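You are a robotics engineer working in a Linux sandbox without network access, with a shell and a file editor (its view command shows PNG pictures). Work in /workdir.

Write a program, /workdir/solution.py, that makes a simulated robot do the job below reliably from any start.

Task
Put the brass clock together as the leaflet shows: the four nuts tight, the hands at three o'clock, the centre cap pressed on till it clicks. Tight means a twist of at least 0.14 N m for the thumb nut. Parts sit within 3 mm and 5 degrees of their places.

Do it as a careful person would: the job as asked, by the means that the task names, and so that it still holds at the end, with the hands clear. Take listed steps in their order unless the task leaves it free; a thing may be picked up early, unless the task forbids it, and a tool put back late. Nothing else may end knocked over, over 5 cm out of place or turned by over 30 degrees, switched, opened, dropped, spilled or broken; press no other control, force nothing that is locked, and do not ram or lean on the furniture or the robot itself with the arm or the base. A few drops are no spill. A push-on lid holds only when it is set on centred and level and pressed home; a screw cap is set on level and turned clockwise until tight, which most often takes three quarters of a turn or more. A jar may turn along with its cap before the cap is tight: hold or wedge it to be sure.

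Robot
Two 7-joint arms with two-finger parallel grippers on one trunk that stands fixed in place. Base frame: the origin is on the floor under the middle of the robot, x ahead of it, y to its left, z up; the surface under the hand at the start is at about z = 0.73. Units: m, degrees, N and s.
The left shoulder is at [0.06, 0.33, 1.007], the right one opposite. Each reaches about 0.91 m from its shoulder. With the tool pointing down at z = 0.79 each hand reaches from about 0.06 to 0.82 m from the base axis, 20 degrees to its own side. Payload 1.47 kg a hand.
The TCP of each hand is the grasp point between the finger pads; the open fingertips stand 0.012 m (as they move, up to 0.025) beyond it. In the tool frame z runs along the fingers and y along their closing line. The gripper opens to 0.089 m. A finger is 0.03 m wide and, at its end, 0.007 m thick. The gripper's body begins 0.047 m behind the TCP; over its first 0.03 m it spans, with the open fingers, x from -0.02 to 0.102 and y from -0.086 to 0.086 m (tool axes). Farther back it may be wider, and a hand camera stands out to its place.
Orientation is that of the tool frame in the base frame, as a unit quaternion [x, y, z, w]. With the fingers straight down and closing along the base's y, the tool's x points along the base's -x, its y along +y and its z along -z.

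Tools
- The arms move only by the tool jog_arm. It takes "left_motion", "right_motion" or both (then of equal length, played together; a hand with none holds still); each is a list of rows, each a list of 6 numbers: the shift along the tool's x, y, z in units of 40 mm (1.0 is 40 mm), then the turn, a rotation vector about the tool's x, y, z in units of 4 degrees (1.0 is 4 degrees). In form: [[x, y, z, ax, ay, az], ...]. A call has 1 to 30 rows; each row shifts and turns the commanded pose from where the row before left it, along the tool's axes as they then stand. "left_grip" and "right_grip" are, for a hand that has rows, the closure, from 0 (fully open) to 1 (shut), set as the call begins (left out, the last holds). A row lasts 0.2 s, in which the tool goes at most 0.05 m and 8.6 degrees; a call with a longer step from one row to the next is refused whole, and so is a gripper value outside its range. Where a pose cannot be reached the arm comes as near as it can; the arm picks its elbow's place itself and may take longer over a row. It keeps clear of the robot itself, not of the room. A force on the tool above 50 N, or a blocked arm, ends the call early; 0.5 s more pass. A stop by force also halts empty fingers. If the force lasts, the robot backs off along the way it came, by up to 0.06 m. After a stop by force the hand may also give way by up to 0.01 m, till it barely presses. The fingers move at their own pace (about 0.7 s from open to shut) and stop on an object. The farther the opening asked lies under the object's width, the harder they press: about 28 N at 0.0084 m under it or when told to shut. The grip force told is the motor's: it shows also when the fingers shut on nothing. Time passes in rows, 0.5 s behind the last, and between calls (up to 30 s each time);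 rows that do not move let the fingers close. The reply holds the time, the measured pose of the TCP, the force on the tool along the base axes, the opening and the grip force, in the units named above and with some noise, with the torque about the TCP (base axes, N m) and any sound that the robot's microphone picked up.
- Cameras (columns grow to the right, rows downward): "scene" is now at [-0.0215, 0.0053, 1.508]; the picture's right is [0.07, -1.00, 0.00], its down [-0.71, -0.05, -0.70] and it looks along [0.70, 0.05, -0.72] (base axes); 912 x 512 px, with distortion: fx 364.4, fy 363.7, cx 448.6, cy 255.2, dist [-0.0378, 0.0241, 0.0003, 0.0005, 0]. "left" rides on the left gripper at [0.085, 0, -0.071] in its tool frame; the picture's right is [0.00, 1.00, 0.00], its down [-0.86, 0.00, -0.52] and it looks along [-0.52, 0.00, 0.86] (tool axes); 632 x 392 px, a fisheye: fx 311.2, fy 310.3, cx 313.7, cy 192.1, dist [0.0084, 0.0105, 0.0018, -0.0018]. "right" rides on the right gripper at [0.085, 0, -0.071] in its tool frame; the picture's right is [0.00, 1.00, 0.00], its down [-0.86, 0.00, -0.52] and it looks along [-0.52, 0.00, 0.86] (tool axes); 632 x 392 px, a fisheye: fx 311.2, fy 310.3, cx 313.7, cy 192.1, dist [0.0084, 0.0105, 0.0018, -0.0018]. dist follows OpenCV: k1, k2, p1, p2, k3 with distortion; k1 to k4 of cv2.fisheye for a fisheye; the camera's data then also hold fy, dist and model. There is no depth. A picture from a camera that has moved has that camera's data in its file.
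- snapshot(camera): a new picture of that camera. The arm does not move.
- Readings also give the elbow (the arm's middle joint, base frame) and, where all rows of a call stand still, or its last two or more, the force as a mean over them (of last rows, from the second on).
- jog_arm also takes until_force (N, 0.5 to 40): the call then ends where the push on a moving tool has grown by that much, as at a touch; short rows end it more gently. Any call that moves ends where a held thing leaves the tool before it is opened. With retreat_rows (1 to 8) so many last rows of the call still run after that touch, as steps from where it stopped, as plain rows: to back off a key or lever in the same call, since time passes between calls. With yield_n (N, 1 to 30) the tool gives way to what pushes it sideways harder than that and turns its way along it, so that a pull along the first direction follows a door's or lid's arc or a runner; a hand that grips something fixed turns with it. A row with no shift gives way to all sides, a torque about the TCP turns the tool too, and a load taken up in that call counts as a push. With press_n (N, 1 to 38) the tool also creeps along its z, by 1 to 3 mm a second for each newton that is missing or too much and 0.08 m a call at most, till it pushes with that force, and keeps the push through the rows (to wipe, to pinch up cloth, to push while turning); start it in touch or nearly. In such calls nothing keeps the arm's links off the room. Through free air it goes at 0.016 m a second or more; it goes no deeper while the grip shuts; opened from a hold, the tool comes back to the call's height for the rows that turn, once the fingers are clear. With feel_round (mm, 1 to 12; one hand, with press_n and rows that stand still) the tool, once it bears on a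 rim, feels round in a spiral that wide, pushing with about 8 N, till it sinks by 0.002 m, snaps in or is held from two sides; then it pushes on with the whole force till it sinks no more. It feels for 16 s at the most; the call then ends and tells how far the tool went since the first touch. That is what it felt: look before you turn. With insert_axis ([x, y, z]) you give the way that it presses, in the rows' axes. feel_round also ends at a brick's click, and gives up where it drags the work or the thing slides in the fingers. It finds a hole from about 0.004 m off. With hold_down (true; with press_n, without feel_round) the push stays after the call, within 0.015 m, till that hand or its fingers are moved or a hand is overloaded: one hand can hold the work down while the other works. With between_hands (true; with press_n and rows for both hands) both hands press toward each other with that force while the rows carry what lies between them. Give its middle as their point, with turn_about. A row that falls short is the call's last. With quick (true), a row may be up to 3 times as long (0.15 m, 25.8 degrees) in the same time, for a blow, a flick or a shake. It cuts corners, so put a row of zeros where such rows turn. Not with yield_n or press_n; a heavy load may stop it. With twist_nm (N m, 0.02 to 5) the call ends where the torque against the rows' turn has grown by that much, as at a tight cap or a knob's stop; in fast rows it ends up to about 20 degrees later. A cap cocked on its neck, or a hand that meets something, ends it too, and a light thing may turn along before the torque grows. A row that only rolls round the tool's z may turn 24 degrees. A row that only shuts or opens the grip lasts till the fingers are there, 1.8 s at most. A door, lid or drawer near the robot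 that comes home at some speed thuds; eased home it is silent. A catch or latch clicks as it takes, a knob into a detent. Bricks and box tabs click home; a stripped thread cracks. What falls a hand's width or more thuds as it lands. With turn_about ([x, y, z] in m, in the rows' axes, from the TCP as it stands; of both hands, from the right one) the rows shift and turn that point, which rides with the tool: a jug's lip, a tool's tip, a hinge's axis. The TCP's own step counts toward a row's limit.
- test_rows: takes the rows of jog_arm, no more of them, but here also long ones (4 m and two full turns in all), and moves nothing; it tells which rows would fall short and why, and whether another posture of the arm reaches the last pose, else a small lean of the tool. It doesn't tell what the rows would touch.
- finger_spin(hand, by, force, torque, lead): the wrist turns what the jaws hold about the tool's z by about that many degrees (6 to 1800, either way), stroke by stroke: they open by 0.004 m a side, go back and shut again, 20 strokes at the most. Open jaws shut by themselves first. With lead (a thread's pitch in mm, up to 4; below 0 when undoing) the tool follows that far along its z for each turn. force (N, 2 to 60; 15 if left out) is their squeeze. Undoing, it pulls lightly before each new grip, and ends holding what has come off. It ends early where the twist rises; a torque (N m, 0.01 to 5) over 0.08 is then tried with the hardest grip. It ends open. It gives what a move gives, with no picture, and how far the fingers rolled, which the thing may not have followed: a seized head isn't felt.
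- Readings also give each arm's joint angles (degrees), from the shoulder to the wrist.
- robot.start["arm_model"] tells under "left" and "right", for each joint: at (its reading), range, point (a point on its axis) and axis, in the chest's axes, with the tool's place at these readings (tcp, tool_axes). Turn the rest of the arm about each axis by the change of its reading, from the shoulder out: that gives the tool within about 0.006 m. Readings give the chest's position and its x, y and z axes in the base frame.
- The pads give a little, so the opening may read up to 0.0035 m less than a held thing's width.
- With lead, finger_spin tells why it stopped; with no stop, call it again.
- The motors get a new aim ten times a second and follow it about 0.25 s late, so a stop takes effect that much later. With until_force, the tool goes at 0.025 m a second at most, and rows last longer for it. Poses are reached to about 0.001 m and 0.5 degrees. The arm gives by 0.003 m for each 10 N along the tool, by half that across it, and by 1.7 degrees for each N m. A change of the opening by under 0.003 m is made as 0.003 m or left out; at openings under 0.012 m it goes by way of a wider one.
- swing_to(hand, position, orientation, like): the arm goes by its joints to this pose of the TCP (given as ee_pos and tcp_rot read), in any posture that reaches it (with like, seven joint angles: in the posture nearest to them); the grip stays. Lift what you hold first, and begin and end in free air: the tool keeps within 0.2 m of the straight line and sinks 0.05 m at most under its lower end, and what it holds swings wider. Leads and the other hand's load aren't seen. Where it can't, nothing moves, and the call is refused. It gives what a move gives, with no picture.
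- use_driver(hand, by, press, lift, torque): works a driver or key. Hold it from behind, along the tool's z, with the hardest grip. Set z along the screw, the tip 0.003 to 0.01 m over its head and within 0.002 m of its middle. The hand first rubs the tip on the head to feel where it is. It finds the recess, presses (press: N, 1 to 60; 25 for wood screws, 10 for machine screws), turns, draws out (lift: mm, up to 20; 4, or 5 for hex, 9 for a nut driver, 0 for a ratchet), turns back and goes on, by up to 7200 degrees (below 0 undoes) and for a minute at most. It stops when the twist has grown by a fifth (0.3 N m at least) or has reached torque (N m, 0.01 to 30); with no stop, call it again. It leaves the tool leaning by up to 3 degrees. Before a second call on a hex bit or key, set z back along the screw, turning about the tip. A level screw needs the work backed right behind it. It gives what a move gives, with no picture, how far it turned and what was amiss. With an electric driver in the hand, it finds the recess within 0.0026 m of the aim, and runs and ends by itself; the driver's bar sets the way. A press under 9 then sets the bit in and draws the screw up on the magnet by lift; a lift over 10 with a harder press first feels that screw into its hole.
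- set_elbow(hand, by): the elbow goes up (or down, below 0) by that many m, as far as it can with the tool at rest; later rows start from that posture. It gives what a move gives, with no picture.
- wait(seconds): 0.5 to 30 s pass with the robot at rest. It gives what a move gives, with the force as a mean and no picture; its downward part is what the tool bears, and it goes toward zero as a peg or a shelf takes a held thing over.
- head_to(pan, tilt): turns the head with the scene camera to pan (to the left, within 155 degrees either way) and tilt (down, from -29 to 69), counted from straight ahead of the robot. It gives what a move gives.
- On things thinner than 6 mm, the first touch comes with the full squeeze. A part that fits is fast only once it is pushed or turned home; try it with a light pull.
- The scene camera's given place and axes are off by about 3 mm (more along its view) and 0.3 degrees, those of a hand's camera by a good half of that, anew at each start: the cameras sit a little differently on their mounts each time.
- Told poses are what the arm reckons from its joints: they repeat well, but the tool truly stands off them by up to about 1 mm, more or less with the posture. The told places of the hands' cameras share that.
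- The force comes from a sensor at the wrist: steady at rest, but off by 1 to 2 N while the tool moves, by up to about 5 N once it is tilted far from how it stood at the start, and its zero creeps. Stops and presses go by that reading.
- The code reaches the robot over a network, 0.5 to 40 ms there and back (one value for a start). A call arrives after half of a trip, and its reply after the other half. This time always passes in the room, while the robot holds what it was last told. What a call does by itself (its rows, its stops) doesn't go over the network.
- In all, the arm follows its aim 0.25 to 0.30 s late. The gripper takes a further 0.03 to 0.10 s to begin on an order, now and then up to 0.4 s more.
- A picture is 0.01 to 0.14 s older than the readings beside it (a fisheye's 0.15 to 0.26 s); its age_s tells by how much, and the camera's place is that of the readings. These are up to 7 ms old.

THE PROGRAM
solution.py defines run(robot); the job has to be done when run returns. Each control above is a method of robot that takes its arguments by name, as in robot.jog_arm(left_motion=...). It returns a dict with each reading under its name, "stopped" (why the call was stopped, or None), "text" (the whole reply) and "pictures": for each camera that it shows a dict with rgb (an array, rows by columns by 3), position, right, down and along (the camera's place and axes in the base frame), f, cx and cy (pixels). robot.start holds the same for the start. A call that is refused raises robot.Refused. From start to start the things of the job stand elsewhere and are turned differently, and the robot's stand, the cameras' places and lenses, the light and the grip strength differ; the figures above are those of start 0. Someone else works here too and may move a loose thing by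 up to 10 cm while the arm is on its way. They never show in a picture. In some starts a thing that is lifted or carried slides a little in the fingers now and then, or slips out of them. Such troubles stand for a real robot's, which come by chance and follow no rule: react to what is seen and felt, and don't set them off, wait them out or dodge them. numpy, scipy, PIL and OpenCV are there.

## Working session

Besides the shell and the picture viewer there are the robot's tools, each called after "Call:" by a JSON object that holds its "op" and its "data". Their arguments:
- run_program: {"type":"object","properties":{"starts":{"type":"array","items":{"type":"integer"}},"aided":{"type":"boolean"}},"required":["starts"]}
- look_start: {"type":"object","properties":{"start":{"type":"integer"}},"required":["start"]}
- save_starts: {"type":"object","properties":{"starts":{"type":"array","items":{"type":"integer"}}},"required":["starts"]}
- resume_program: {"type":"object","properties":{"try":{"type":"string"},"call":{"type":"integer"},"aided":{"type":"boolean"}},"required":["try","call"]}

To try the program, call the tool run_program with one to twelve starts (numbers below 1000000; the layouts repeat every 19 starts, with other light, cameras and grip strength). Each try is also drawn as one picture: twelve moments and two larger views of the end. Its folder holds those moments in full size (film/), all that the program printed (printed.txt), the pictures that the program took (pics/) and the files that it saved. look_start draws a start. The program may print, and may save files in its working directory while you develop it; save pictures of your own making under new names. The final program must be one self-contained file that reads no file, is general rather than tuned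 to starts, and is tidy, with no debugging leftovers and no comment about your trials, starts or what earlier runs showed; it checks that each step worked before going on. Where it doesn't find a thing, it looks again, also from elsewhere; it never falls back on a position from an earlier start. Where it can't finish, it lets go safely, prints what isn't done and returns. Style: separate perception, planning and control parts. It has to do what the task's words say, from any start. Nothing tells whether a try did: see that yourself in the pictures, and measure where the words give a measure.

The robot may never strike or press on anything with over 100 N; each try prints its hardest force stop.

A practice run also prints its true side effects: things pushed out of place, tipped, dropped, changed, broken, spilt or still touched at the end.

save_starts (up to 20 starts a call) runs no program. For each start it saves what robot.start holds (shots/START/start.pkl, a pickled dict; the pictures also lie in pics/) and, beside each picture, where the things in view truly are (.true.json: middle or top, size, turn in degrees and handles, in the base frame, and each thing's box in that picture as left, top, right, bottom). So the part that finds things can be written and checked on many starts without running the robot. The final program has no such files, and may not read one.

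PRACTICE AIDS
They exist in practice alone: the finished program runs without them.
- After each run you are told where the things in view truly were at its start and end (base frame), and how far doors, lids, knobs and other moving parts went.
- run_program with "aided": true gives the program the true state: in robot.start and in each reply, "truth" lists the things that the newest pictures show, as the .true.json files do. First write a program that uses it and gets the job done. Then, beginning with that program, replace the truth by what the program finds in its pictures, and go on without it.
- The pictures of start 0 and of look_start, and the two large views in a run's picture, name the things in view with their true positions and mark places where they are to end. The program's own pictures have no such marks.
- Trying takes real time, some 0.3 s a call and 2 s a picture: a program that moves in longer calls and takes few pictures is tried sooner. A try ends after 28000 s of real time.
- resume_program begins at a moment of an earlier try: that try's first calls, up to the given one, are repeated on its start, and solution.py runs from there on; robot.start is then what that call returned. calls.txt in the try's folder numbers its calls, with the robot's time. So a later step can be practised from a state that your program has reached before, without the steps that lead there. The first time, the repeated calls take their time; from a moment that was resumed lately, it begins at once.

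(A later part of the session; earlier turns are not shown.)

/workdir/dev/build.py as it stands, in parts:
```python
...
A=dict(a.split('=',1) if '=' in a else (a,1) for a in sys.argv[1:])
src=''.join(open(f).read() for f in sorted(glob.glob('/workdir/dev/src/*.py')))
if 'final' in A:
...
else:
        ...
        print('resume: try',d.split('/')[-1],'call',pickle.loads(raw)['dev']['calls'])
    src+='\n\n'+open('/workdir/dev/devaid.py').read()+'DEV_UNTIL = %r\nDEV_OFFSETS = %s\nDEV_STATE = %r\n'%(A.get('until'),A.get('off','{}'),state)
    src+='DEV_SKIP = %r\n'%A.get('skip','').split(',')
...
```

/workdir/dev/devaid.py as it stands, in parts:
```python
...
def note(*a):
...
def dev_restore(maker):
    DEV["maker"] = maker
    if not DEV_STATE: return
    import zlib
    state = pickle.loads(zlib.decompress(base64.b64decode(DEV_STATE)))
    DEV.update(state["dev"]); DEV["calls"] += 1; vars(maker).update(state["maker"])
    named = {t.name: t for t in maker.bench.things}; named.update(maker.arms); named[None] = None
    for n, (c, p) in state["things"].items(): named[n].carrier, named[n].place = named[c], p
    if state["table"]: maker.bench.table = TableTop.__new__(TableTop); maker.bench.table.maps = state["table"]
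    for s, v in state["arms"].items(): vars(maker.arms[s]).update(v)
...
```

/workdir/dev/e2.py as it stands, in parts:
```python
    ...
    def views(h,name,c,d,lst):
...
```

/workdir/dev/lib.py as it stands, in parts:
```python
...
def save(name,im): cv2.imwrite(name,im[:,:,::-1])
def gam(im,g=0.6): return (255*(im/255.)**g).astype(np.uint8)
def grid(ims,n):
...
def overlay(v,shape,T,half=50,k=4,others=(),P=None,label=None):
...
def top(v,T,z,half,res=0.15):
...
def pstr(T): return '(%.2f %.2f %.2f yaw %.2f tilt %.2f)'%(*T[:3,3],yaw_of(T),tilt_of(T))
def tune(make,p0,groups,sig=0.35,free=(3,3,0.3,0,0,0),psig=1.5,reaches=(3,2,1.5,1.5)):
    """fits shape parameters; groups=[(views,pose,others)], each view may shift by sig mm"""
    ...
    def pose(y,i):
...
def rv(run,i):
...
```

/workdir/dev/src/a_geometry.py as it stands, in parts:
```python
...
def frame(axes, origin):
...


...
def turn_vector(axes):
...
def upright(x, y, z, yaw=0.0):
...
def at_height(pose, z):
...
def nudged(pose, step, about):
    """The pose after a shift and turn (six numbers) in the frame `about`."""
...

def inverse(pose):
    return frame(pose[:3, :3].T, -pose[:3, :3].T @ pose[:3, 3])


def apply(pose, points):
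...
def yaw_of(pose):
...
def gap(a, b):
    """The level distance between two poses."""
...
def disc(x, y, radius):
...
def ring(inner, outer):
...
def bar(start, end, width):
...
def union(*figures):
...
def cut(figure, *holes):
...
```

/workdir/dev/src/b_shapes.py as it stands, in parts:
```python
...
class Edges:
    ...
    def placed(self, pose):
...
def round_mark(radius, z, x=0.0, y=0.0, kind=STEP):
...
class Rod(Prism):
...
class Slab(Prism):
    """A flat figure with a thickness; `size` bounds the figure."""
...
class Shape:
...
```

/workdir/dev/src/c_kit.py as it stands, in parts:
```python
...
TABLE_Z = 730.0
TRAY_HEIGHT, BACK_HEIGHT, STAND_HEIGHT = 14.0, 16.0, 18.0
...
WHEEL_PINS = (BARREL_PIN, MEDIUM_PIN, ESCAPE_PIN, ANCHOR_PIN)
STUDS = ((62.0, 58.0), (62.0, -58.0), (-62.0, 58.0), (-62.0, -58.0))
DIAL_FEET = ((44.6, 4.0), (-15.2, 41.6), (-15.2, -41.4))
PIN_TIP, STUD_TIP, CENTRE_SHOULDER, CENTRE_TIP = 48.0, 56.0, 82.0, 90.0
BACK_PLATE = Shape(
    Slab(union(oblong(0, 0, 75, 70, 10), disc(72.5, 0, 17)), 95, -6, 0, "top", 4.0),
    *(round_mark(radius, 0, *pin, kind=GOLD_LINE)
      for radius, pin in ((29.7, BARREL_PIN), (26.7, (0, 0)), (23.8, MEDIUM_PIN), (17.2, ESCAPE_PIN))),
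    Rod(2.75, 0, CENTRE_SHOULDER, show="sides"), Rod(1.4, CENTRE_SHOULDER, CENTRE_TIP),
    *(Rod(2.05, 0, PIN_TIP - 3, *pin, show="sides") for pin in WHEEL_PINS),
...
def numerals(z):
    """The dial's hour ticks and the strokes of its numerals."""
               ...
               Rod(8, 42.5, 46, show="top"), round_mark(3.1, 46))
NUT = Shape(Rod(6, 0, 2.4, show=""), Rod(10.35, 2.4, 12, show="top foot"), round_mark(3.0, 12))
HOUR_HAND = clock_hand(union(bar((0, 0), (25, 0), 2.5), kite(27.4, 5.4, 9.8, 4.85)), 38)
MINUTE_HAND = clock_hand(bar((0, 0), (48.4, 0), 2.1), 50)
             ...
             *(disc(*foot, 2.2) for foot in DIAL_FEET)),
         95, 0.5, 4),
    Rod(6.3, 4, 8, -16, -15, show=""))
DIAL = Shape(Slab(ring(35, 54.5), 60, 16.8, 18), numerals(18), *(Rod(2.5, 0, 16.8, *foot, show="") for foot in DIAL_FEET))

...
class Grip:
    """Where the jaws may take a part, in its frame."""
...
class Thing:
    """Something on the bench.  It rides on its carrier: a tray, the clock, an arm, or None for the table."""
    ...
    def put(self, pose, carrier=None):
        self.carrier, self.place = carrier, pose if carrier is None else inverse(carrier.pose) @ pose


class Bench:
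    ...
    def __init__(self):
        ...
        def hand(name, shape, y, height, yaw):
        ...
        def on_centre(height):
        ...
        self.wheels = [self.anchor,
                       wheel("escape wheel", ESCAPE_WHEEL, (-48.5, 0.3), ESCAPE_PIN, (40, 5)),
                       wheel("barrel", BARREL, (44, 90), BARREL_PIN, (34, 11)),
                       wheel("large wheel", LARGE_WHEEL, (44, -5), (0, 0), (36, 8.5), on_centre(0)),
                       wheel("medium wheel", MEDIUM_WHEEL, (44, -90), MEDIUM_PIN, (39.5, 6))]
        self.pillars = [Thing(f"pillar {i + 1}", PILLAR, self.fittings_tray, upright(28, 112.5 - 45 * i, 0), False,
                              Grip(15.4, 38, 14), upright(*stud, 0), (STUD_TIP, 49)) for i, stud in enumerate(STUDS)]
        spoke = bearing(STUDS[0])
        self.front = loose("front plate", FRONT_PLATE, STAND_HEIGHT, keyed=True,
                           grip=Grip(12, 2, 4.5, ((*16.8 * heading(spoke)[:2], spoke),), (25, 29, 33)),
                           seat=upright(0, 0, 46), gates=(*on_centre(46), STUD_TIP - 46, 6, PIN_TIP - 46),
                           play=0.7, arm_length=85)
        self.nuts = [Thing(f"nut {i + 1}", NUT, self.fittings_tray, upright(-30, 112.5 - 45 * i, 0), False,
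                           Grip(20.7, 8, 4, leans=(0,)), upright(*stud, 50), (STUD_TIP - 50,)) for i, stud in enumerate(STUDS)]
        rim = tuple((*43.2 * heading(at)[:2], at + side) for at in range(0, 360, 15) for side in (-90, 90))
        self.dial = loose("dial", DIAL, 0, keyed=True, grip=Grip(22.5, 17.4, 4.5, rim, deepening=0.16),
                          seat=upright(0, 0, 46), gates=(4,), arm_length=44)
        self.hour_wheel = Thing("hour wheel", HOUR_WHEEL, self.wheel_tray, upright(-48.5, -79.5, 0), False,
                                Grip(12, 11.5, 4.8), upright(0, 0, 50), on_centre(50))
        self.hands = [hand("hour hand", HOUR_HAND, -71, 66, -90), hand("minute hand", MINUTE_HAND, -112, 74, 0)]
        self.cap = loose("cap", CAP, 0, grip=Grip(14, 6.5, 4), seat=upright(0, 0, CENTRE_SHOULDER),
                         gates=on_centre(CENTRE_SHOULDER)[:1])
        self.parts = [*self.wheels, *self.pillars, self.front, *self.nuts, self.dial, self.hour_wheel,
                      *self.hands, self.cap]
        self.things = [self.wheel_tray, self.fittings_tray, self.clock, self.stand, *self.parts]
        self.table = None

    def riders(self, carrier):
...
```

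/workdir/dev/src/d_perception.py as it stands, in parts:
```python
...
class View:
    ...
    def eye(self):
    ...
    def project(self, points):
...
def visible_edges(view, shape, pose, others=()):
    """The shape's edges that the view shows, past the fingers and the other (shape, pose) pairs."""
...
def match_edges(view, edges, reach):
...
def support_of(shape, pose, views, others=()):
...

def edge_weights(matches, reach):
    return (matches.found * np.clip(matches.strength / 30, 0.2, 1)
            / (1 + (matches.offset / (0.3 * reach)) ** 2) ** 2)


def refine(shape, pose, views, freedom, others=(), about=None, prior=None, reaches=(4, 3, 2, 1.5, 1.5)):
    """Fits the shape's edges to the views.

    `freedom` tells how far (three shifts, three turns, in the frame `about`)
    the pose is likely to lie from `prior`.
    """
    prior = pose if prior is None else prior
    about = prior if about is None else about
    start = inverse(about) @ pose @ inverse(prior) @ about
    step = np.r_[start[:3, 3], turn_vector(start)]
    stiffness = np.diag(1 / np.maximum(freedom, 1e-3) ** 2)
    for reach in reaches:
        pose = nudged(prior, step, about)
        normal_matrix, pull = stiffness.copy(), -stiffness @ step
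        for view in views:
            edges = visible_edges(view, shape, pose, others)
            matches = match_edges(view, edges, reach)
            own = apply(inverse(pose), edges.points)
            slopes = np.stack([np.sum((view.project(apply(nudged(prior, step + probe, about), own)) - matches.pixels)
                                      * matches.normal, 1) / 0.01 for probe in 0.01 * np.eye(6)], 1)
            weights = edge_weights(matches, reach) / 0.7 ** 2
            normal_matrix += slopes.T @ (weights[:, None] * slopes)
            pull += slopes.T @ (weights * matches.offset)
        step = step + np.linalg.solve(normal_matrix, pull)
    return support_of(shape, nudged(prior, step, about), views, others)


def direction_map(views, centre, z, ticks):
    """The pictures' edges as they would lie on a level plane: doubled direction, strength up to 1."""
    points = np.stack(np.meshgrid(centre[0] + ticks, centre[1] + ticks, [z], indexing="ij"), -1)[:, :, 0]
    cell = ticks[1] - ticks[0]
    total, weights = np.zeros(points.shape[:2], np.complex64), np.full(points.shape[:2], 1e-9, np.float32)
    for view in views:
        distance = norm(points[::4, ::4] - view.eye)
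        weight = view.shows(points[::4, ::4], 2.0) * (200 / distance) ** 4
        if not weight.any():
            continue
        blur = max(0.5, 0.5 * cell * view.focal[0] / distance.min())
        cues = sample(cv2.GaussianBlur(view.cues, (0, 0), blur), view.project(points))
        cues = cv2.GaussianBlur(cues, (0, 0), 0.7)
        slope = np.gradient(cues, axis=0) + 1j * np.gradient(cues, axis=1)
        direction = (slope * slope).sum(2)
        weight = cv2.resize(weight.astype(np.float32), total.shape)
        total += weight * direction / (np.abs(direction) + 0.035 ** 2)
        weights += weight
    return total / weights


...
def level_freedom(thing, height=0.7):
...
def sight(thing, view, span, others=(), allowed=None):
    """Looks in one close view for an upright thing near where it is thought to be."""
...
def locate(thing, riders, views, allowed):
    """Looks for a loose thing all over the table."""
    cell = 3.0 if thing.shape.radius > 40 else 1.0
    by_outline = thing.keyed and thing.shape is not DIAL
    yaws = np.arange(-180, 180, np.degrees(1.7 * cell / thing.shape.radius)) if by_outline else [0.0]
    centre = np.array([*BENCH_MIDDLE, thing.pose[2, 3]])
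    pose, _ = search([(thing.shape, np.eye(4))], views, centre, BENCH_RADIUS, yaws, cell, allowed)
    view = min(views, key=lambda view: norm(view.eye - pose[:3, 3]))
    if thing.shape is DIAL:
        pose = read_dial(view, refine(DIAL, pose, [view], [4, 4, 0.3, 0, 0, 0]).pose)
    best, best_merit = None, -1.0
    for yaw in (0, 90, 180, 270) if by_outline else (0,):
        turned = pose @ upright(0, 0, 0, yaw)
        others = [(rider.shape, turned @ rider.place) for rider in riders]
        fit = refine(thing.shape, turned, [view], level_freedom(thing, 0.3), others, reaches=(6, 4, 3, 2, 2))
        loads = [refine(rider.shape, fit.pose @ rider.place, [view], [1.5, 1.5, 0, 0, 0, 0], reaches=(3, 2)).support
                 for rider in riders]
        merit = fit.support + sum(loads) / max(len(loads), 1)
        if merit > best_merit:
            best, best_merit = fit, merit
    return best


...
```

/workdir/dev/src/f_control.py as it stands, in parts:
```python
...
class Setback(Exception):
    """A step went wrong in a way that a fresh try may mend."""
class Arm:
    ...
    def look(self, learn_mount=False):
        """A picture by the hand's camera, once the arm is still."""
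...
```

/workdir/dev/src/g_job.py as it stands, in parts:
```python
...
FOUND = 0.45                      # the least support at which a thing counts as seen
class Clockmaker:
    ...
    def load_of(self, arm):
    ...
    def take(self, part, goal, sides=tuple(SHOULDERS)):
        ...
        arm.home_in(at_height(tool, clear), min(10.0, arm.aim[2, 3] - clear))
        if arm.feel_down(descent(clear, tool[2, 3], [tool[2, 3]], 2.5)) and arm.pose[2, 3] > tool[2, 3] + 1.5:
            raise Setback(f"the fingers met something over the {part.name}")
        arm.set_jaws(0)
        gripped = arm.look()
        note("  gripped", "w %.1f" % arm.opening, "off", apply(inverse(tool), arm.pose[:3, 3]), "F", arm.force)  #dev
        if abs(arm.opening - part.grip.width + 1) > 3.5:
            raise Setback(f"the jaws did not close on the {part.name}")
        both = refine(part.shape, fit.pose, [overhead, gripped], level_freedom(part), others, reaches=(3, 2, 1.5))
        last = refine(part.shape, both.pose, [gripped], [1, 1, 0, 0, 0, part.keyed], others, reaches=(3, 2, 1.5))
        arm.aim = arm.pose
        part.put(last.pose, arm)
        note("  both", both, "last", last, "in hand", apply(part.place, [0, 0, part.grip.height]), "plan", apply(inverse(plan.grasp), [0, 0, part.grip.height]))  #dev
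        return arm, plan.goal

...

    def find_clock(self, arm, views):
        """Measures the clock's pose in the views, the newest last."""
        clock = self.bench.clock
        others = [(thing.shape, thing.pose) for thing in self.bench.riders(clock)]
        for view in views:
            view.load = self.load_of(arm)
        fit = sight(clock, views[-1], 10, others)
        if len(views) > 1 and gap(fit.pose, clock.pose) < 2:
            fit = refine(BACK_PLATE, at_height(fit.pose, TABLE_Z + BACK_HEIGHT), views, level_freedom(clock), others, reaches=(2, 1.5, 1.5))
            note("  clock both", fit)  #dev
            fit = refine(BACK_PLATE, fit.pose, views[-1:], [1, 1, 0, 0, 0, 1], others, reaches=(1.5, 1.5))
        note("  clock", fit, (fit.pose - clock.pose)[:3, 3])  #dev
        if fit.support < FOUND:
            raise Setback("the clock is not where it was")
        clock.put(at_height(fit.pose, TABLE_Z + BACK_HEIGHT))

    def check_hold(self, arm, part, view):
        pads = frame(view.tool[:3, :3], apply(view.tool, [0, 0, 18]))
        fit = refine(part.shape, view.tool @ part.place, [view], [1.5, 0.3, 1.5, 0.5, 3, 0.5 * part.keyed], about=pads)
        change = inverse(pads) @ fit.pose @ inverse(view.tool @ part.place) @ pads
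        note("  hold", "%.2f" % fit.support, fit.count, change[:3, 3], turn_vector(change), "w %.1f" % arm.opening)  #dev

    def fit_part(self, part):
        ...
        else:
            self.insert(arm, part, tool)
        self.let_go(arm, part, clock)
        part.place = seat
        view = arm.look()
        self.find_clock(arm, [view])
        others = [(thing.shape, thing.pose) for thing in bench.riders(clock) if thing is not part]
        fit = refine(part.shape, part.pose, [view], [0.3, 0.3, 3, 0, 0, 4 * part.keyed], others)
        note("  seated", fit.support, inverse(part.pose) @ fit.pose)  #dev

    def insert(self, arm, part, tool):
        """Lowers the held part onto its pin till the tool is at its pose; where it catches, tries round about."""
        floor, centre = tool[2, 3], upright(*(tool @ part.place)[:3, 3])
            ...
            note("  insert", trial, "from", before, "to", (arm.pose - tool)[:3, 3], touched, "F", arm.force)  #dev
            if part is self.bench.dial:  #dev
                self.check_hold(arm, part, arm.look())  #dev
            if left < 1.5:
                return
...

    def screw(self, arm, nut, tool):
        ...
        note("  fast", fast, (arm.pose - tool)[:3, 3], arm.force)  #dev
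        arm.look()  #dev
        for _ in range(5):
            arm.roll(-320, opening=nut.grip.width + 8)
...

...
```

View /workdir/pics/a.png

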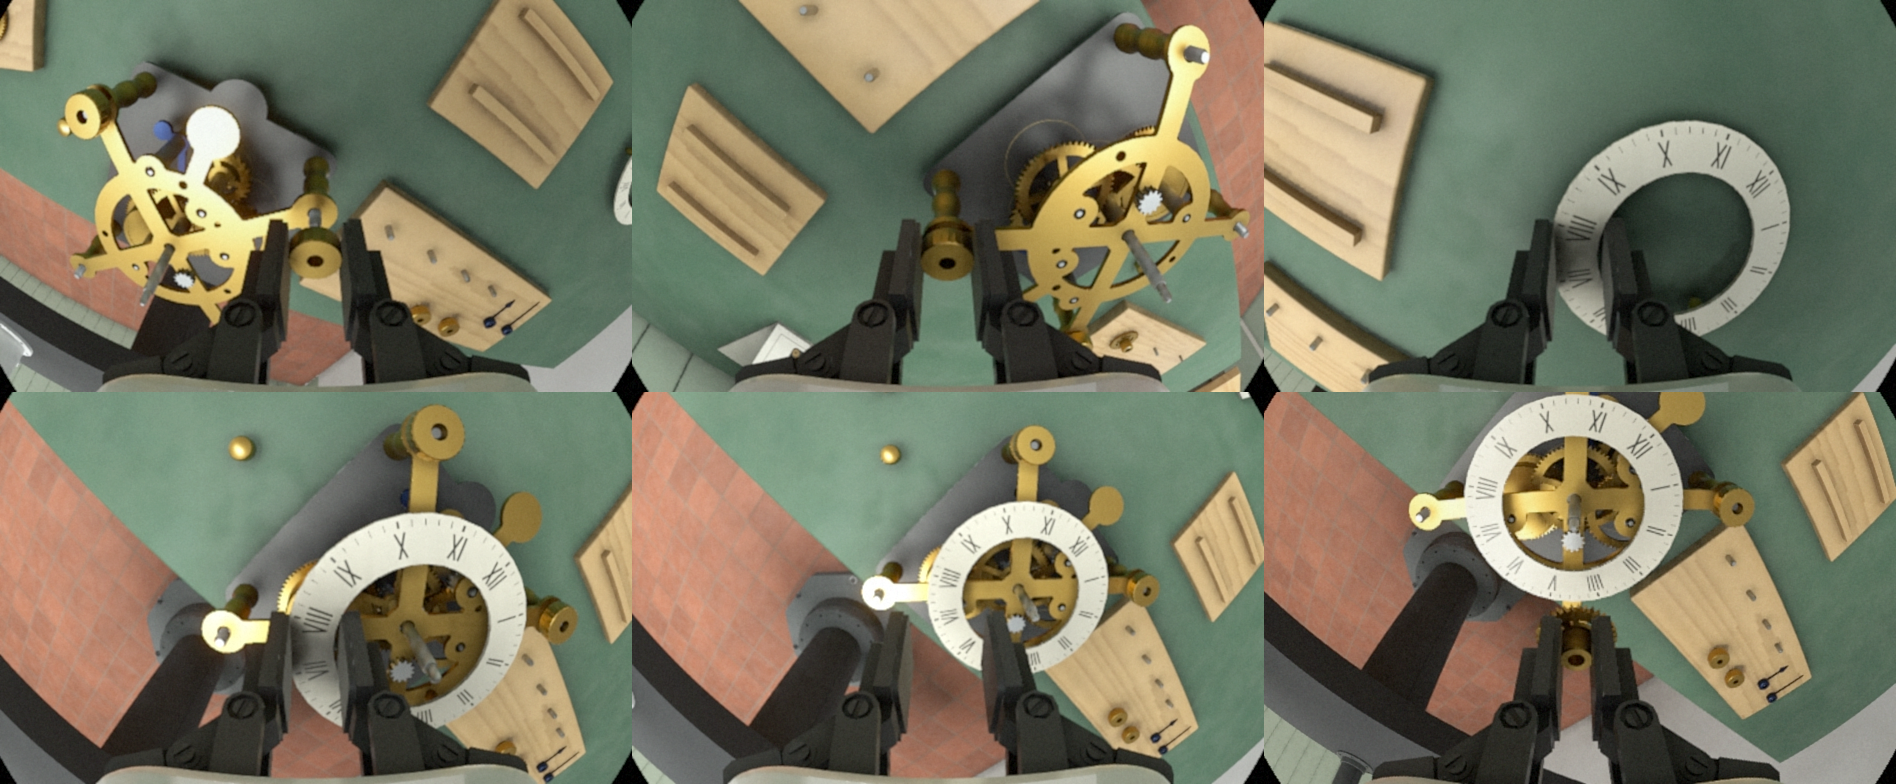

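```bash
cd /workdir; grep -A1 -E '^(54[2-9]|55[0-5]) ' runs/015*/log.txt | grep -v '^--' | sed -E 's/\| left_ee.*left_joint angles[^|]*//; s/right_tcp_rot[^|]*\|//; s/right_gripper_force[^|]*\|//; s/right_wrist_torque[^|]*\|//;s/right_//g' | paste - - | cut -c1-330
cat > /tmp/a.py <<'E'
exec(open('/workdir/dev/lib.py').read())
def G(run,ii,name,z):
    vs=[rv(run,i) for i in ii]; return (vs[:-1],at_height(vs[-1].poses[name],z))
def nut(r,lo,hi,b): return Shape(Rod(6, 0, lo, show=""), Rod(r, lo, hi, show="top foot"), round_mark(b, hi))
tune(nut,dict(r=10.35,lo=2.4,hi=12,b=3),[G(12,(74,75,75),'nut 1',744),G(14,(87,88,88),'nut 2',744),G(15,(87,88,88),'nut 2',744)],free=(3,3,0.01,0,0,0),sig=0.25)
def dial(a,b,lo,hi): return Shape(Slab(ring(a,b), 60, lo, hi), numerals(hi))
p,sh,ps=tune(dial,dict(a=35,b=54.5,lo=15.6,hi=16.8),[G(15,(94,95,95),'dial',730),G(15,(98,99,102,102),'dial',790.5)],free=(3,3,0.01,0,0,3),sig=0.25)
ims=[overlay(rv(15,95),sh,ps[1],140,3),overlay(rv(15,99),sh,ps[3],140,3)]
save('pics/a.png',grid(ims,2))
E
python /tmp/a.py
```

```text
542 jog_arm {'twist_nm': 0.1, 'press_n': 4, 'motion': 4}	   time_s: 920.4 | ee_pos: [0.6684, -0.0383, 0.8292] |  force: [-1.8, 0.1, 3.9] |  grip_width: 0.0218 |  joint angles: [37.4, 50.3, -19.3, 67.9, 16.6, 63.6, 151.9]
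543 jog_arm {'until_force': 2.5, 'motion': 4}	   time_s: 921.9 | ee_pos: [0.6684, -0.0383, 0.8292] |  force: [0.0, 0.6, 0.1] |  grip_width: 0.0218 |  joint angles: [37.5, 50.3, -19.3, 67.8, 16.5, 63.6, 151.8] | stopped in row 4 (right hand): the force on the tool changed by as much as was asked; the commanded pose now lies on th
544 jog_arm {'motion': 1}	   time_s: 922.7 | ee_pos: [0.6684, -0.0383, 0.8292] |  force: [0.1, 2.0, -0.2] | mean force: [0.0, 1.29, 0.0] |  grip_width: 0.0218 |  joint angles: [37.5, 50.3, -19.3, 68.0, 16.5, 63.5, 151.7]
545 wait {'seconds': 0.5}	   time_s: 923.7 | ee_pos: [0.6683, -0.0383, 0.8292] |  force: [0.1, 2.1, -0.2] | mean force: [0.03, 2.15, -0.23] |  grip_width: 0.0218 |  joint angles: [37.5, 50.3, -19.3, 68.0, 16.5, 63.5, 151.7]
546 snapshot {'camera': 'right'}	   taken
547 jog_arm {'motion': 17, 'grip': 0.6771653543307087}	   time_s: 927.9 | ee_pos: [0.6685, -0.0397, 0.8287] |  force: [-0.2, -0.8, -0.2] |  grip_width: 0.0289 |  joint angles: [4.3, 54.5, 36.0, 67.0, -31.5, 67.1, -145.5]
548 jog_arm {'motion': 1}	   time_s: 928.7 | ee_pos: [0.6683, -0.0381, 0.8291] |  force: [-0.3, -0.5, 0.2] |  grip_width: 0.0289 |  joint angles: [4.5, 54.5, 36.0, 66.8, -31.4, 67.2, -145.3]
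549 jog_arm {'twist_nm': 0.1, 'motion': 17, 'grip': 1.0}	   time_s: 933.2 | ee_pos: [0.6684, -0.0383, 0.8284] |  force: [-0.9, -1.8, 0.7] |  grip_width: 0.0215 |  joint angles: [38.4, 51.1, -21.0, 67.0, 17.9, 64.5, 151.7]
550 jog_arm {'motion': 17, 'grip': 0.6771653543307087}	   time_s: 937.4 | ee_pos: [0.6684, -0.0373, 0.8276] |  force: [0.0, -0.4, -0.2] |  grip_width: 0.0285 |  joint angles: [4.1, 55.4, 37.3, 66.1, -32.5, 67.9, -145.1]
551 jog_arm {'motion': 1}	   time_s: 938.1 | ee_pos: [0.6689, -0.0394, 0.8277] |  force: [-0.3, -0.5, -0.1] |  grip_width: 0.0285 |  joint angles: [4.0, 55.1, 37.1, 66.5, -32.5, 67.7, -144.9]
552 jog_arm {'twist_nm': 0.1, 'motion': 17, 'grip': 1.0}	   time_s: 943.9 | ee_pos: [0.6685, -0.0382, 0.8269] |  force: [-0.6, 0.9, 1.8] |  grip_width: 0.0215 |  joint angles: [37.9, 50.9, -20.0, 67.3, 17.1, 64.1, 151.7]
553 jog_arm {'motion': 17, 'grip': 0.6771653543307087}	   time_s: 948.2 | ee_pos: [0.6684, -0.0387, 0.8265] |  force: [-0.3, -0.4, 0.1] |  grip_width: 0.0285 |  joint angles: [4.7, 54.8, 35.7, 66.4, -31.0, 67.3, -145.7]
554 jog_arm {'motion': 1}	   time_s: 949.0 | ee_pos: [0.6687, -0.0391, 0.8264] |  force: [-0.2, -0.4, 0.0] |  grip_width: 0.0285 |  joint angles: [4.7, 54.8, 35.6, 66.4, -31.0, 67.3, -145.6]
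555 jog_arm {'twist_nm': 0.1, 'motion': 17, 'grip': 1.0}	   time_s: 953.9 | ee_pos: [0.6683, -0.0387, 0.8257] |  force: [-5.1, -2.1, 1.8] |  grip_width: 0.0218 |  joint angles: [37.5, 51.2, -19.6, 67.0, 16.9, 64.2, 152.3]
r=10.21(0.04) lo=2.89(0.42) hi=12.53(0.37) b=3.09(0.05) | support 0.95
a=34.73(0.07) b=54.24(0.10) lo=17.08(0.32) hi=17.45(0.28) | support 0.66
```

View /workdir/pics/a.png

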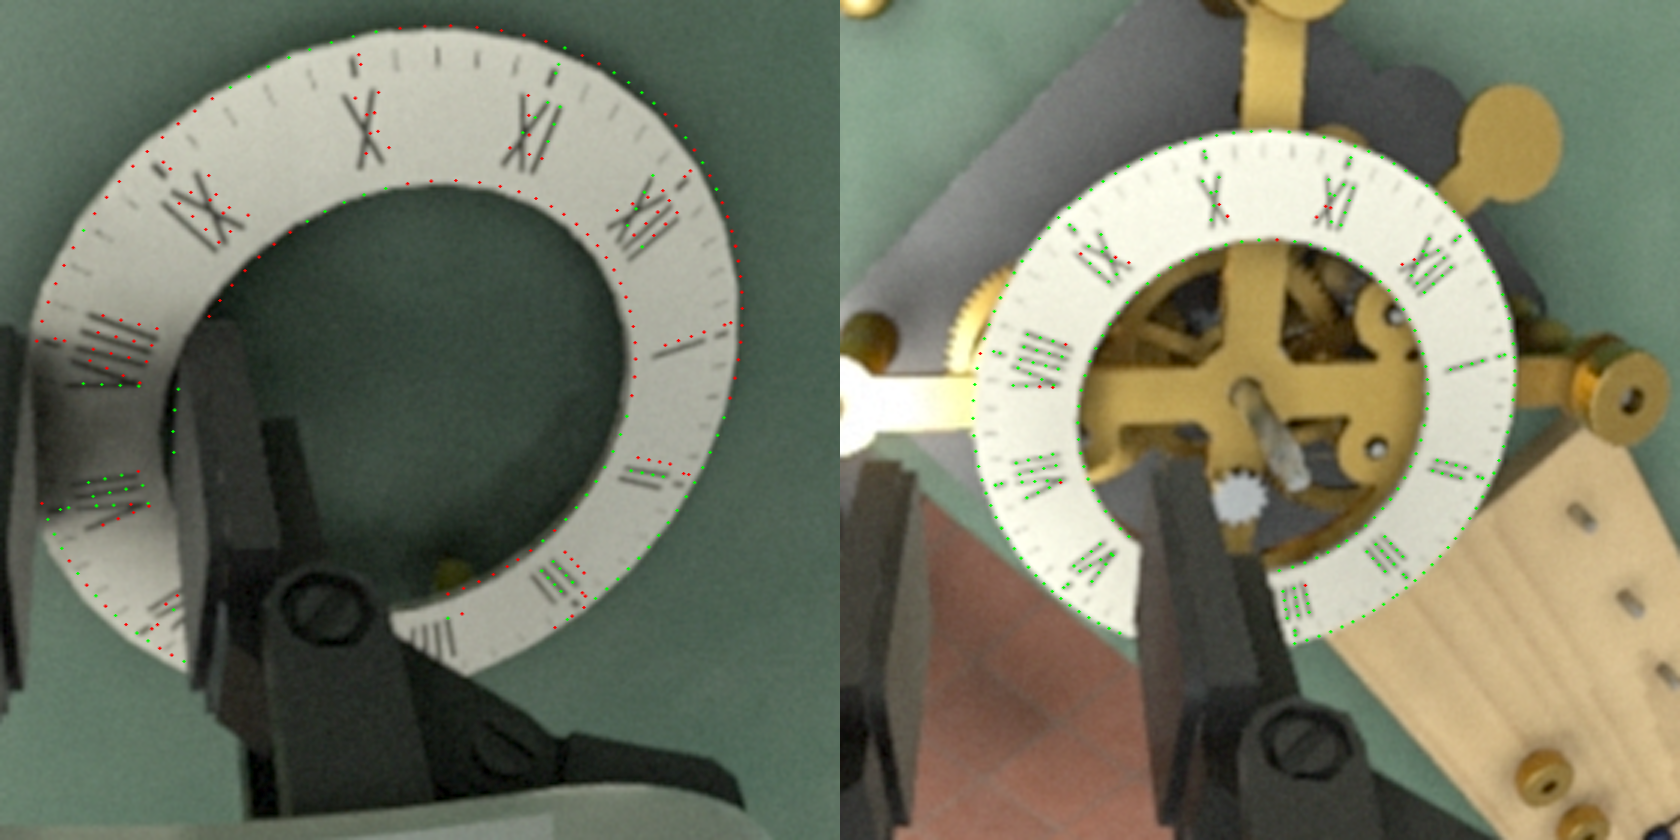

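```bash
cd /workdir; cat > /tmp/a.py <<'E'
exec(open('/workdir/dev/lib.py').read())
def ortho(T): return frame(Rotation.from_matrix(T[:3,:3]).as_matrix(),T[:3,3])
D=Shape(Slab(ring(34.8,54.3), 60, 16.2,17.2), numerals(17.2))
T0=at_height(ortho(rv(15,95).poses['dial']),730)
for i in (94,95,96,97,98,99,102):
    v=rv(15,i); T=T0 if i<96 else ortho(v.poses['dial'])
    f=refine(D,T,[v],[3,3,3,3,3,3],reaches=(5,4,3,2,1.5,1.5)); R=inverse(v.tool)@f.pose
    print(i,pstr(f.pose),'tiltvec',turn_vector(f.pose@upright(0,0,0,-yaw_of(f.pose))),'%.2f'%f.support,'in hand',apply(R,[0,0,17]),R[:3,2]*57.3)
def front(a,b,lo,hi,er,w,hr):
  return Shape(Slab(cut(union(ring(a, b), disc(0, 0, 11.05), disc(76, 0, 11.9), bar((45, 0), (76, 0), 9.5),
                   *(union(disc(x, y, er), bar((0, 0), (x, y), w), bar((0, 0), (x / 2, y / 2), 11.9))
                     for x, y in STUDS),
                   *(disc(*pin, 8.6) for pin in WHEEL_PINS), disc(26, -24, 10)),
             disc(0, 0, 3.4), *(disc(*stud, hr) for stud in STUDS), *(disc(*pin, 2.65) for pin in WHEEL_PINS),
             *(disc(*foot, 2.2) for foot in DIAL_FEET)),
         95, lo, hi), Rod(6.3, hi, 8, -16, -15, show=""))
def G(run,ii,name,z):
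    vs=[rv(run,i) for i in ii]; return (vs[:-1],at_height(ortho(vs[-1].poses[name]),z))
p,sh,ps=tune(front,dict(a=38.7,b=49.9,lo=0.3,hi=3.5,er=10.9,w=11.05,hr=3.2),[G(12,(58,59,59),'front plate',748),G(12,(73,76,77,77),'front plate',792),G(15,(89,90,92,93,93),'front plate',792)],free=(3,3,0.01,0,0,3),sig=0.25)
E
python /tmp/a.py
```

```text
94 (824.38 -324.60 730.06 yaw -19.97 tilt 0.33) tiltvec [-0.23 -0.24  0.  ] 0.97 in hand [ -9.89  -0.99 133.51] [ 11.65  -0.14 -56.1 ]
95 (823.51 -323.93 730.16 yaw -20.10 tilt 0.94) tiltvec [-0.74 -0.58  0.  ] 0.66 in hand [-0.31 42.53 20.17] [ 11.71  -1.27 -56.08]
96 (602.18 -46.43 852.81 yaw -0.77 tilt 1.08) tiltvec [-0.95 -0.51  0.  ] 0.57 in hand [-0.69 43.1  21.24] [ 12.29  -1.21 -55.95]
97 (605.99 18.89 808.67 yaw -0.96 tilt 1.06) tiltvec [-0.58 -0.88 -0.  ] 0.62 in hand [-0.53 42.76 20.97] [ 11.79  -1.19 -56.06]
98 (607.96 19.48 791.97 yaw -0.37 tilt 1.30) tiltvec [-1.28 -0.26 -0.  ] 0.55 in hand [-0.63 43.15 21.26] [ 12.42  -1.45 -55.92]
99 (607.22 20.68 791.02 yaw -1.21 tilt 0.36) tiltvec [-0.28 -0.22  0.  ] 0.96 in hand [-11.09  43.12  71.85] [ 11.79  -0.74 -56.07]
102 (607.00 19.81 790.19 yaw -1.66 tilt 0.14) tiltvec [-0.07 -0.12 -0.  ] 0.93 in hand [40.65 -1.55 76.33] [ -0.16  -0.11 -57.3 ]
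a=38.82(0.04) b=49.96(0.03) lo=0.45(0.11) hi=2.80(0.09) er=10.90(0.03) w=11.19(0.05) hr=3.24(0.04) | support 0.77
```

```bash
cd /workdir; cat > /tmp/a.py <<'E'
exec(open('/workdir/dev/lib.py').read())
def ortho(T): return frame(Rotation.from_matrix(T[:3,:3]).as_matrix(),T[:3,3])
D=Shape(Slab(ring(34.8,54.3), 60, 16.2,17.2), numerals(17.2))
T0=at_height(ortho(rv(15,95).poses['dial']),730)
v=rv(15,95)
f=refine(D,T0,[v],[3,3,3,3,3,3],reaches=(5,4,3,3,3,2,2,2,1.5,1.5,1.5)); print(pstr(f.pose),f.support)
R=Shape(Slab(ring(34.8,54.3), 60, 16.2,17.2))
g=refine(R,T0,[v],[3,3,3,3,3,0],reaches=(5,4,3,3,3,2,2,2,1.5,1.5,1.5)); print(pstr(g.pose),g.support)
save('pics/a.png',grid([overlay(v,D,f.pose,130,3),gam(top(v,g.pose,17.2,58,0.15),0.8)],2))
E
python /tmp/a.py
```

```text
(823.24 -323.21 730.78 yaw -20.62 tilt 0.45) 0.8683274021352313
(823.21 -323.25 730.63 yaw -20.05 tilt 0.60) 0.8843537414965986
```

View /workdir/pics/a.png

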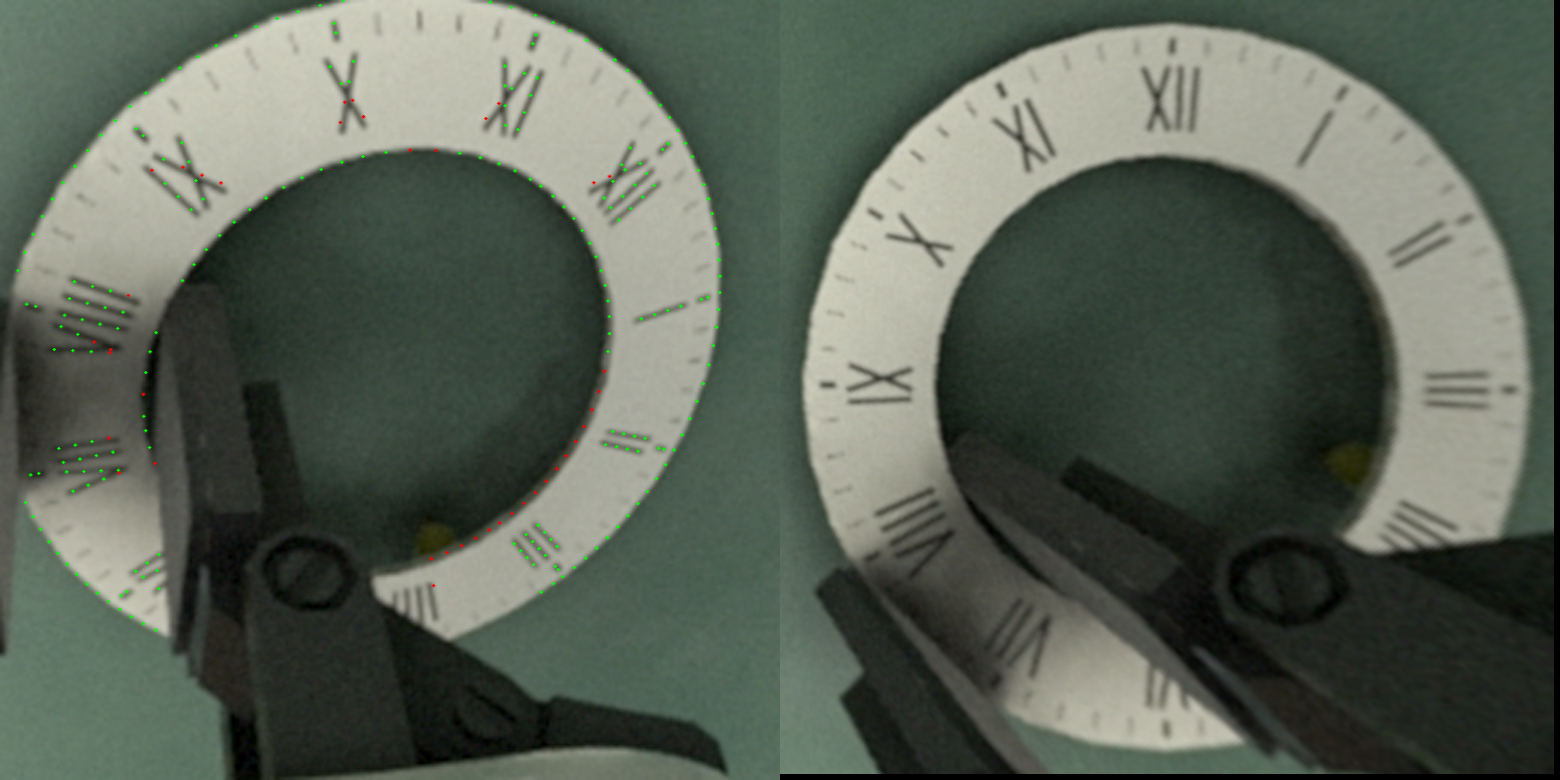

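```bash
cd /workdir; python - <<'E'
import re
def sub(p,a,b,n=1):
    p='/workdir/dev/src/'+p; s=open(p).read(); assert a in s,(p,a); open(p,'w').write(s.replace(a,b) if n==0 else s.replace(a,b,n))
def between(p,a,b,new):
    p='/workdir/dev/src/'+p; s=open(p).read(); i=s.index(a); j=s.index(b,i) if b else len(s); open(p,'w').write(s[:i]+new+s[j:])
open('/workdir/dev/ed.py','w').write('''def sub(p,a,b,n=1):
    p='/workdir/dev/src/'+p; s=open(p).read(); assert a in s,(p,a); open(p,'w').write(s.replace(a,b) if n==0 else s.replace(a,b,n))
def between(p,a,b,new):
    p='/workdir/dev/src/'+p; s=open(p).read(); i=s.index(a); j=s.index(b,i) if b else len(s); open(p,'w').write(s[:i]+new+s[j:])
''')
sub('a_geometry.py','def inverse(pose):','''def squared_up(pose):
    """The pose without the skew that rounding leaves in its axes."""
    return frame(Rotation.from_matrix(pose[:3, :3]).as_matrix(), pose[:3, 3])


def inverse(pose):''')
sub('c_kit.py','''        self.carrier, self.place = carrier, pose if carrier is None else inverse(carrier.pose) @ pose''',
'''        self.carrier, self.place = carrier, squared_up(pose if carrier is None else inverse(carrier.pose) @ pose)''')
s=open('/workdir/dev/src/b_shapes.py').read().rstrip('\n')+'''


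class Placed:
    """A shape at a pose, as a solid of a larger shape."""

    def __init__(self, shape, pose):
        self.shape, self.pose, self.cloud = shape, pose, apply(pose, shape.cloud)

    def edges(self, eye):
        return self.shape.edges(apply(inverse(self.pose), eye)).placed(self.pose)

    def hides(self, points, eye, margin):
        return self.shape.hides(apply(inverse(self.pose), points), apply(inverse(self.pose), eye), margin)


'''
open('/workdir/dev/src/b_shapes.py','w').write(s)
sub('c_kit.py','NUT = Shape(Rod(6, 0, 2.4, show=""), Rod(10.35, 2.4, 12, show="top foot"), round_mark(3.0, 12))','NUT = Shape(Rod(6, 0, 2.9, show=""), Rod(10.3, 2.9, 12.5, show="top foot"), round_mark(3.1, 12.5))')
sub('c_kit.py','''         95, 0.5, 4),
    Rod(6.3, 4, 8,''','''         95, 0.3, 3),
    Rod(6.3, 3, 8,''')
sub('c_kit.py','DIAL = Shape(Slab(ring(35, 54.5), 60, 16.8, 18), numerals(18), *(Rod(2.5, 0, 16.8,','DIAL = Shape(Slab(ring(34.8, 54.3), 60, 15.9, 17.5), numerals(17.5), *(Rod(2.5, 0, 15.9,')
sub('c_kit.py','Grip(22.5, 17.4, 4.5','Grip(21.4, 16.7, 4.5')
sub('c_kit.py','seat=upright(0, 0, 46), gates=(4,), arm','seat=upright(0, 0, 44.5), gates=(4.5,), arm')
sub('c_kit.py','Grip(12, 2, 4.5,','Grip(11.6, 1.5, 4.5,')
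sub('c_kit.py','Grip(20.7, 8, 4, leans=(0,)), upright(*stud, 50), (STUD_TIP - 50,))','Grip(22, 8.3, 4, leans=(0,)), upright(*stud, 49), (STUD_TIP - 49,))')
sub('c_kit.py','upright(0, 0, 50), on_centre(50))','upright(0, 0, 49), on_centre(49))')
sub('c_kit.py','-71, 66, -90), hand("minute hand", MINUTE_HAND, -112, 74, 0)','-71, 65, -90), hand("minute hand", MINUTE_HAND, -112, 73, 0)')
between('d_perception.py','def edge_weights','def direction_map','''def edge_weights(matches, reach):
    return (matches.found * np.clip(matches.strength / 30, 0.2, 1)
            / (1 + (matches.offset / (0.6 * reach - 0.4)) ** 2) ** 2)


def refine(shape, pose, views, freedom, others=(), about=None, reaches=(4, 2.5, 1.5)):
    """Fits the shape's edges to the views.

    `freedom` tells how far (three shifts, three turns, in the frame `about`)
    the true pose is likely to lie from the given one.
    """
    prior = squared_up(pose)
    about = prior if about is None else squared_up(about)
    step, stiffness = np.zeros(6), np.diag(1 / np.maximum(freedom, 1e-3) ** 2)
    for reach in reaches:
        pose, seen = nudged(prior, step, about), []
        probes = [nudged(prior, step + probe, about) for probe in 0.01 * np.eye(6)]
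        for view in views:
            own = visible_edges(view, shape, pose, others).placed(inverse(pose))
            pixels = view.project(apply(pose, own.points))
            seen.append((view, own, np.stack([view.project(apply(probe, own.points)) - pixels for probe in probes], 1) / 0.01))
        for _ in range(5):
            normal_matrix, pull = stiffness.copy(), -stiffness @ step
            for view, own, motion in seen:
                matches = match_edges(view, own.placed(nudged(prior, step, about)), reach)
                slopes, weights = np.sum(motion * matches.normal[:, None], 2), edge_weights(matches, reach) / 0.7 ** 2
                normal_matrix += slopes.T @ (weights[:, None] * slopes)
                pull += slopes.T @ (weights * matches.offset)
            change = np.linalg.solve(normal_matrix, pull)
            step = step + change
            if np.abs(change).max() < 0.015 * reach:
                break
    return support_of(shape, nudged(prior, step, about), views, others)


''')
sub('d_perception.py','reaches=(6, 4, 3, 2, 2))','reaches=(6, 3, 2))')
sub('d_perception.py','[1.5, 1.5, 0, 0, 0, 0], reaches=(3, 2))','[1.5, 1.5, 0, 0, 0, 0], reaches=(2.5,))')
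sub('g_job.py','reaches=(3, 2, 1.5))','reaches=(3, 1.5))',0)
between('g_job.py','    def find_clock','    def check_hold','''    def find_clock(self, arm, views):
        """Measures the clock's pose in the views, the newest last."""
        bench, clock = self.bench, self.bench.clock
        marks = [part for part in (bench.front, bench.dial) if part.carrier is clock]
        others = [(thing.shape, thing.pose) for thing in bench.riders(clock) if thing not in marks]
        whole = Thing("clock", Shape(Placed(BACK_PLATE, np.eye(4)), *(Placed(part.shape, part.place) for part in marks)),
                      None, squared_up(clock.pose), True)
        for view in views:
            view.load = self.load_of(arm)
        fit = sight(whole, views[-1], 10, others)
        if len(views) > 1 and gap(fit.pose, clock.pose) < 2:
            fit = refine(whole.shape, at_height(fit.pose, TABLE_Z + BACK_HEIGHT), views, level_freedom(clock, 0.4), others, reaches=(1.5,))
            note("  clock both", fit)  #dev
            fit = refine(whole.shape, fit.pose, views[-1:], [1, 1, 0, 0, 0, 1], others, reaches=(1.5,))
        note("  clock", fit, (fit.pose - clock.pose)[:3, 3])  #dev
        if fit.support < FOUND:
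            raise Setback("the clock is not where it was")
        clock.put(upright(*fit.pose[:2, 3], TABLE_Z + BACK_HEIGHT, yaw_of(fit.pose)))

''')
sub('g_job.py','''        note("  seated", fit.support''','''        arm.look()  #dev
        note("  seated", fit.support''')
sub('g_job.py','''            if part is self.bench.dial:  #dev
                self.check_hold(arm, part, arm.look())  #dev
''','')
p='/workdir/dev/devaid.py'; s=open(p).read()
s=s.replace('named[c], p','named[c], squared_up(p)'); open(p,'w').write(s)
E
sed -i 's/        arm.look()  #dev\n        note("  seated"/X/' dev/src/g_job.py
python - <<'E'
exec(open('/workdir/dev/ed.py').read())
sub('g_job.py','''        arm.look()  #dev
        note("  seated", fit.support''','''        note("  seated", fit.support''')
E
cat > dev/x2.py <<'E'
_old = dev_restore
def dev_restore(maker):
    _old(maker); b = maker.bench
    for p in b.riders(b.clock): p.place = upright(*p.seat[:3, 3], yaw_of(p.place))
    b.clock.put(upright(*b.clock.pose[:2, 3], 746, yaw_of(b.clock.pose)))
E
python dev/build.py "from=15:dial" "skip=nut 3,nut 4" extra=dev/x2.py
```

```text
resume: try 015_start0 call 600
```

Call:
{"op": "resume_program", "data": {"try": "015_start0", "call": 600, "aided": true}}

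```text
start 0: the program ran to its end; ended at 1247 s after 140 calls; force stops 0; side effects: none; picture: runs/016_start0/film.png
truly, at the start (base frame, m): clock back plate middle [0.798, 0.038, 0.783], turned -108.0 degrees; spring barrel middle [0.72, 0.416, 0.767], turned -77.0 degrees; escape wheel middle [0.65, 0.308, 0.767], turned -77.0 degrees; clock anchor middle [0.63, 0.392, 0.767], turned -77.0 degrees; large clock wheel middle [0.741, 0.324, 0.767], turned -77.0 degrees; medium clock wheel middle [0.761, 0.241, 0.767], turned -77.0 degrees; hour wheel middle [0.668, 0.23, 0.752], turned -77.0 degrees; clock pillar middle [0.651, -0.107, 0.767], turned -95.0 degrees; clock pillar middle [0.647, -0.152, 0.767], turned -95.0 degrees; clock pillar middle [0.644, -0.196, 0.767], turned -95.0 degrees; clock pillar middle [0.64, -0.241, 0.767], turned -95.0 degrees; hour hand middle [0.616, -0.288, 0.748], turned -95.0 degrees; minute hand middle [0.62, -0.33, 0.748], turned -95.0 degrees; clock front plate middle [0.798, -0.14, 0.752], turned -90.0 degrees; clock dial middle [0.824, -0.324, 0.739], turned -110.0 degrees; thumb nut middle [0.593, -0.102, 0.75], turned -95.0 degrees
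truly, at the end (base frame, m): clock back plate middle [0.615, 0.02, 0.783], turned -91.0 degrees; spring barrel middle [0.576, 0.039, 0.769], turned -122.0 degrees; escape wheel middle [0.641, 0.01, 0.769], turned -85.0 degrees; clock anchor middle [0.65, 0.039, 0.769], turned -104.0 degrees; large clock wheel middle [0.607, 0.02, 0.769], turned -102.0 degrees; medium clock wheel middle [0.619, -0.01, 0.769], turned -116.0 degrees; hour wheel middle [0.608, 0.021, 0.803], turned -26.0 degrees; clock pillar middle [0.67, 0.078, 0.769], turned -85.0 degrees; clock pillar middle [0.668, -0.039, 0.769], turned -84.0 degrees; clock pillar middle [0.546, 0.08, 0.769], turned -69.0 degrees; clock pillar middle [0.544, -0.036, 0.769], turned -84.0 degrees; hour hand middle [0.604, 0.006, 0.815], turned 169.0 degrees; minute hand middle [0.628, 0.015, 0.823], turned -107.0 degrees; clock front plate middle [0.615, 0.021, 0.796], turned -91.0 degrees; clock dial middle [0.607, 0.021, 0.8], turned -91.0 degrees; thumb nut middle [0.67, 0.077, 0.801], turned 86.0 degrees
Not done: the left arm fell short of its target
```

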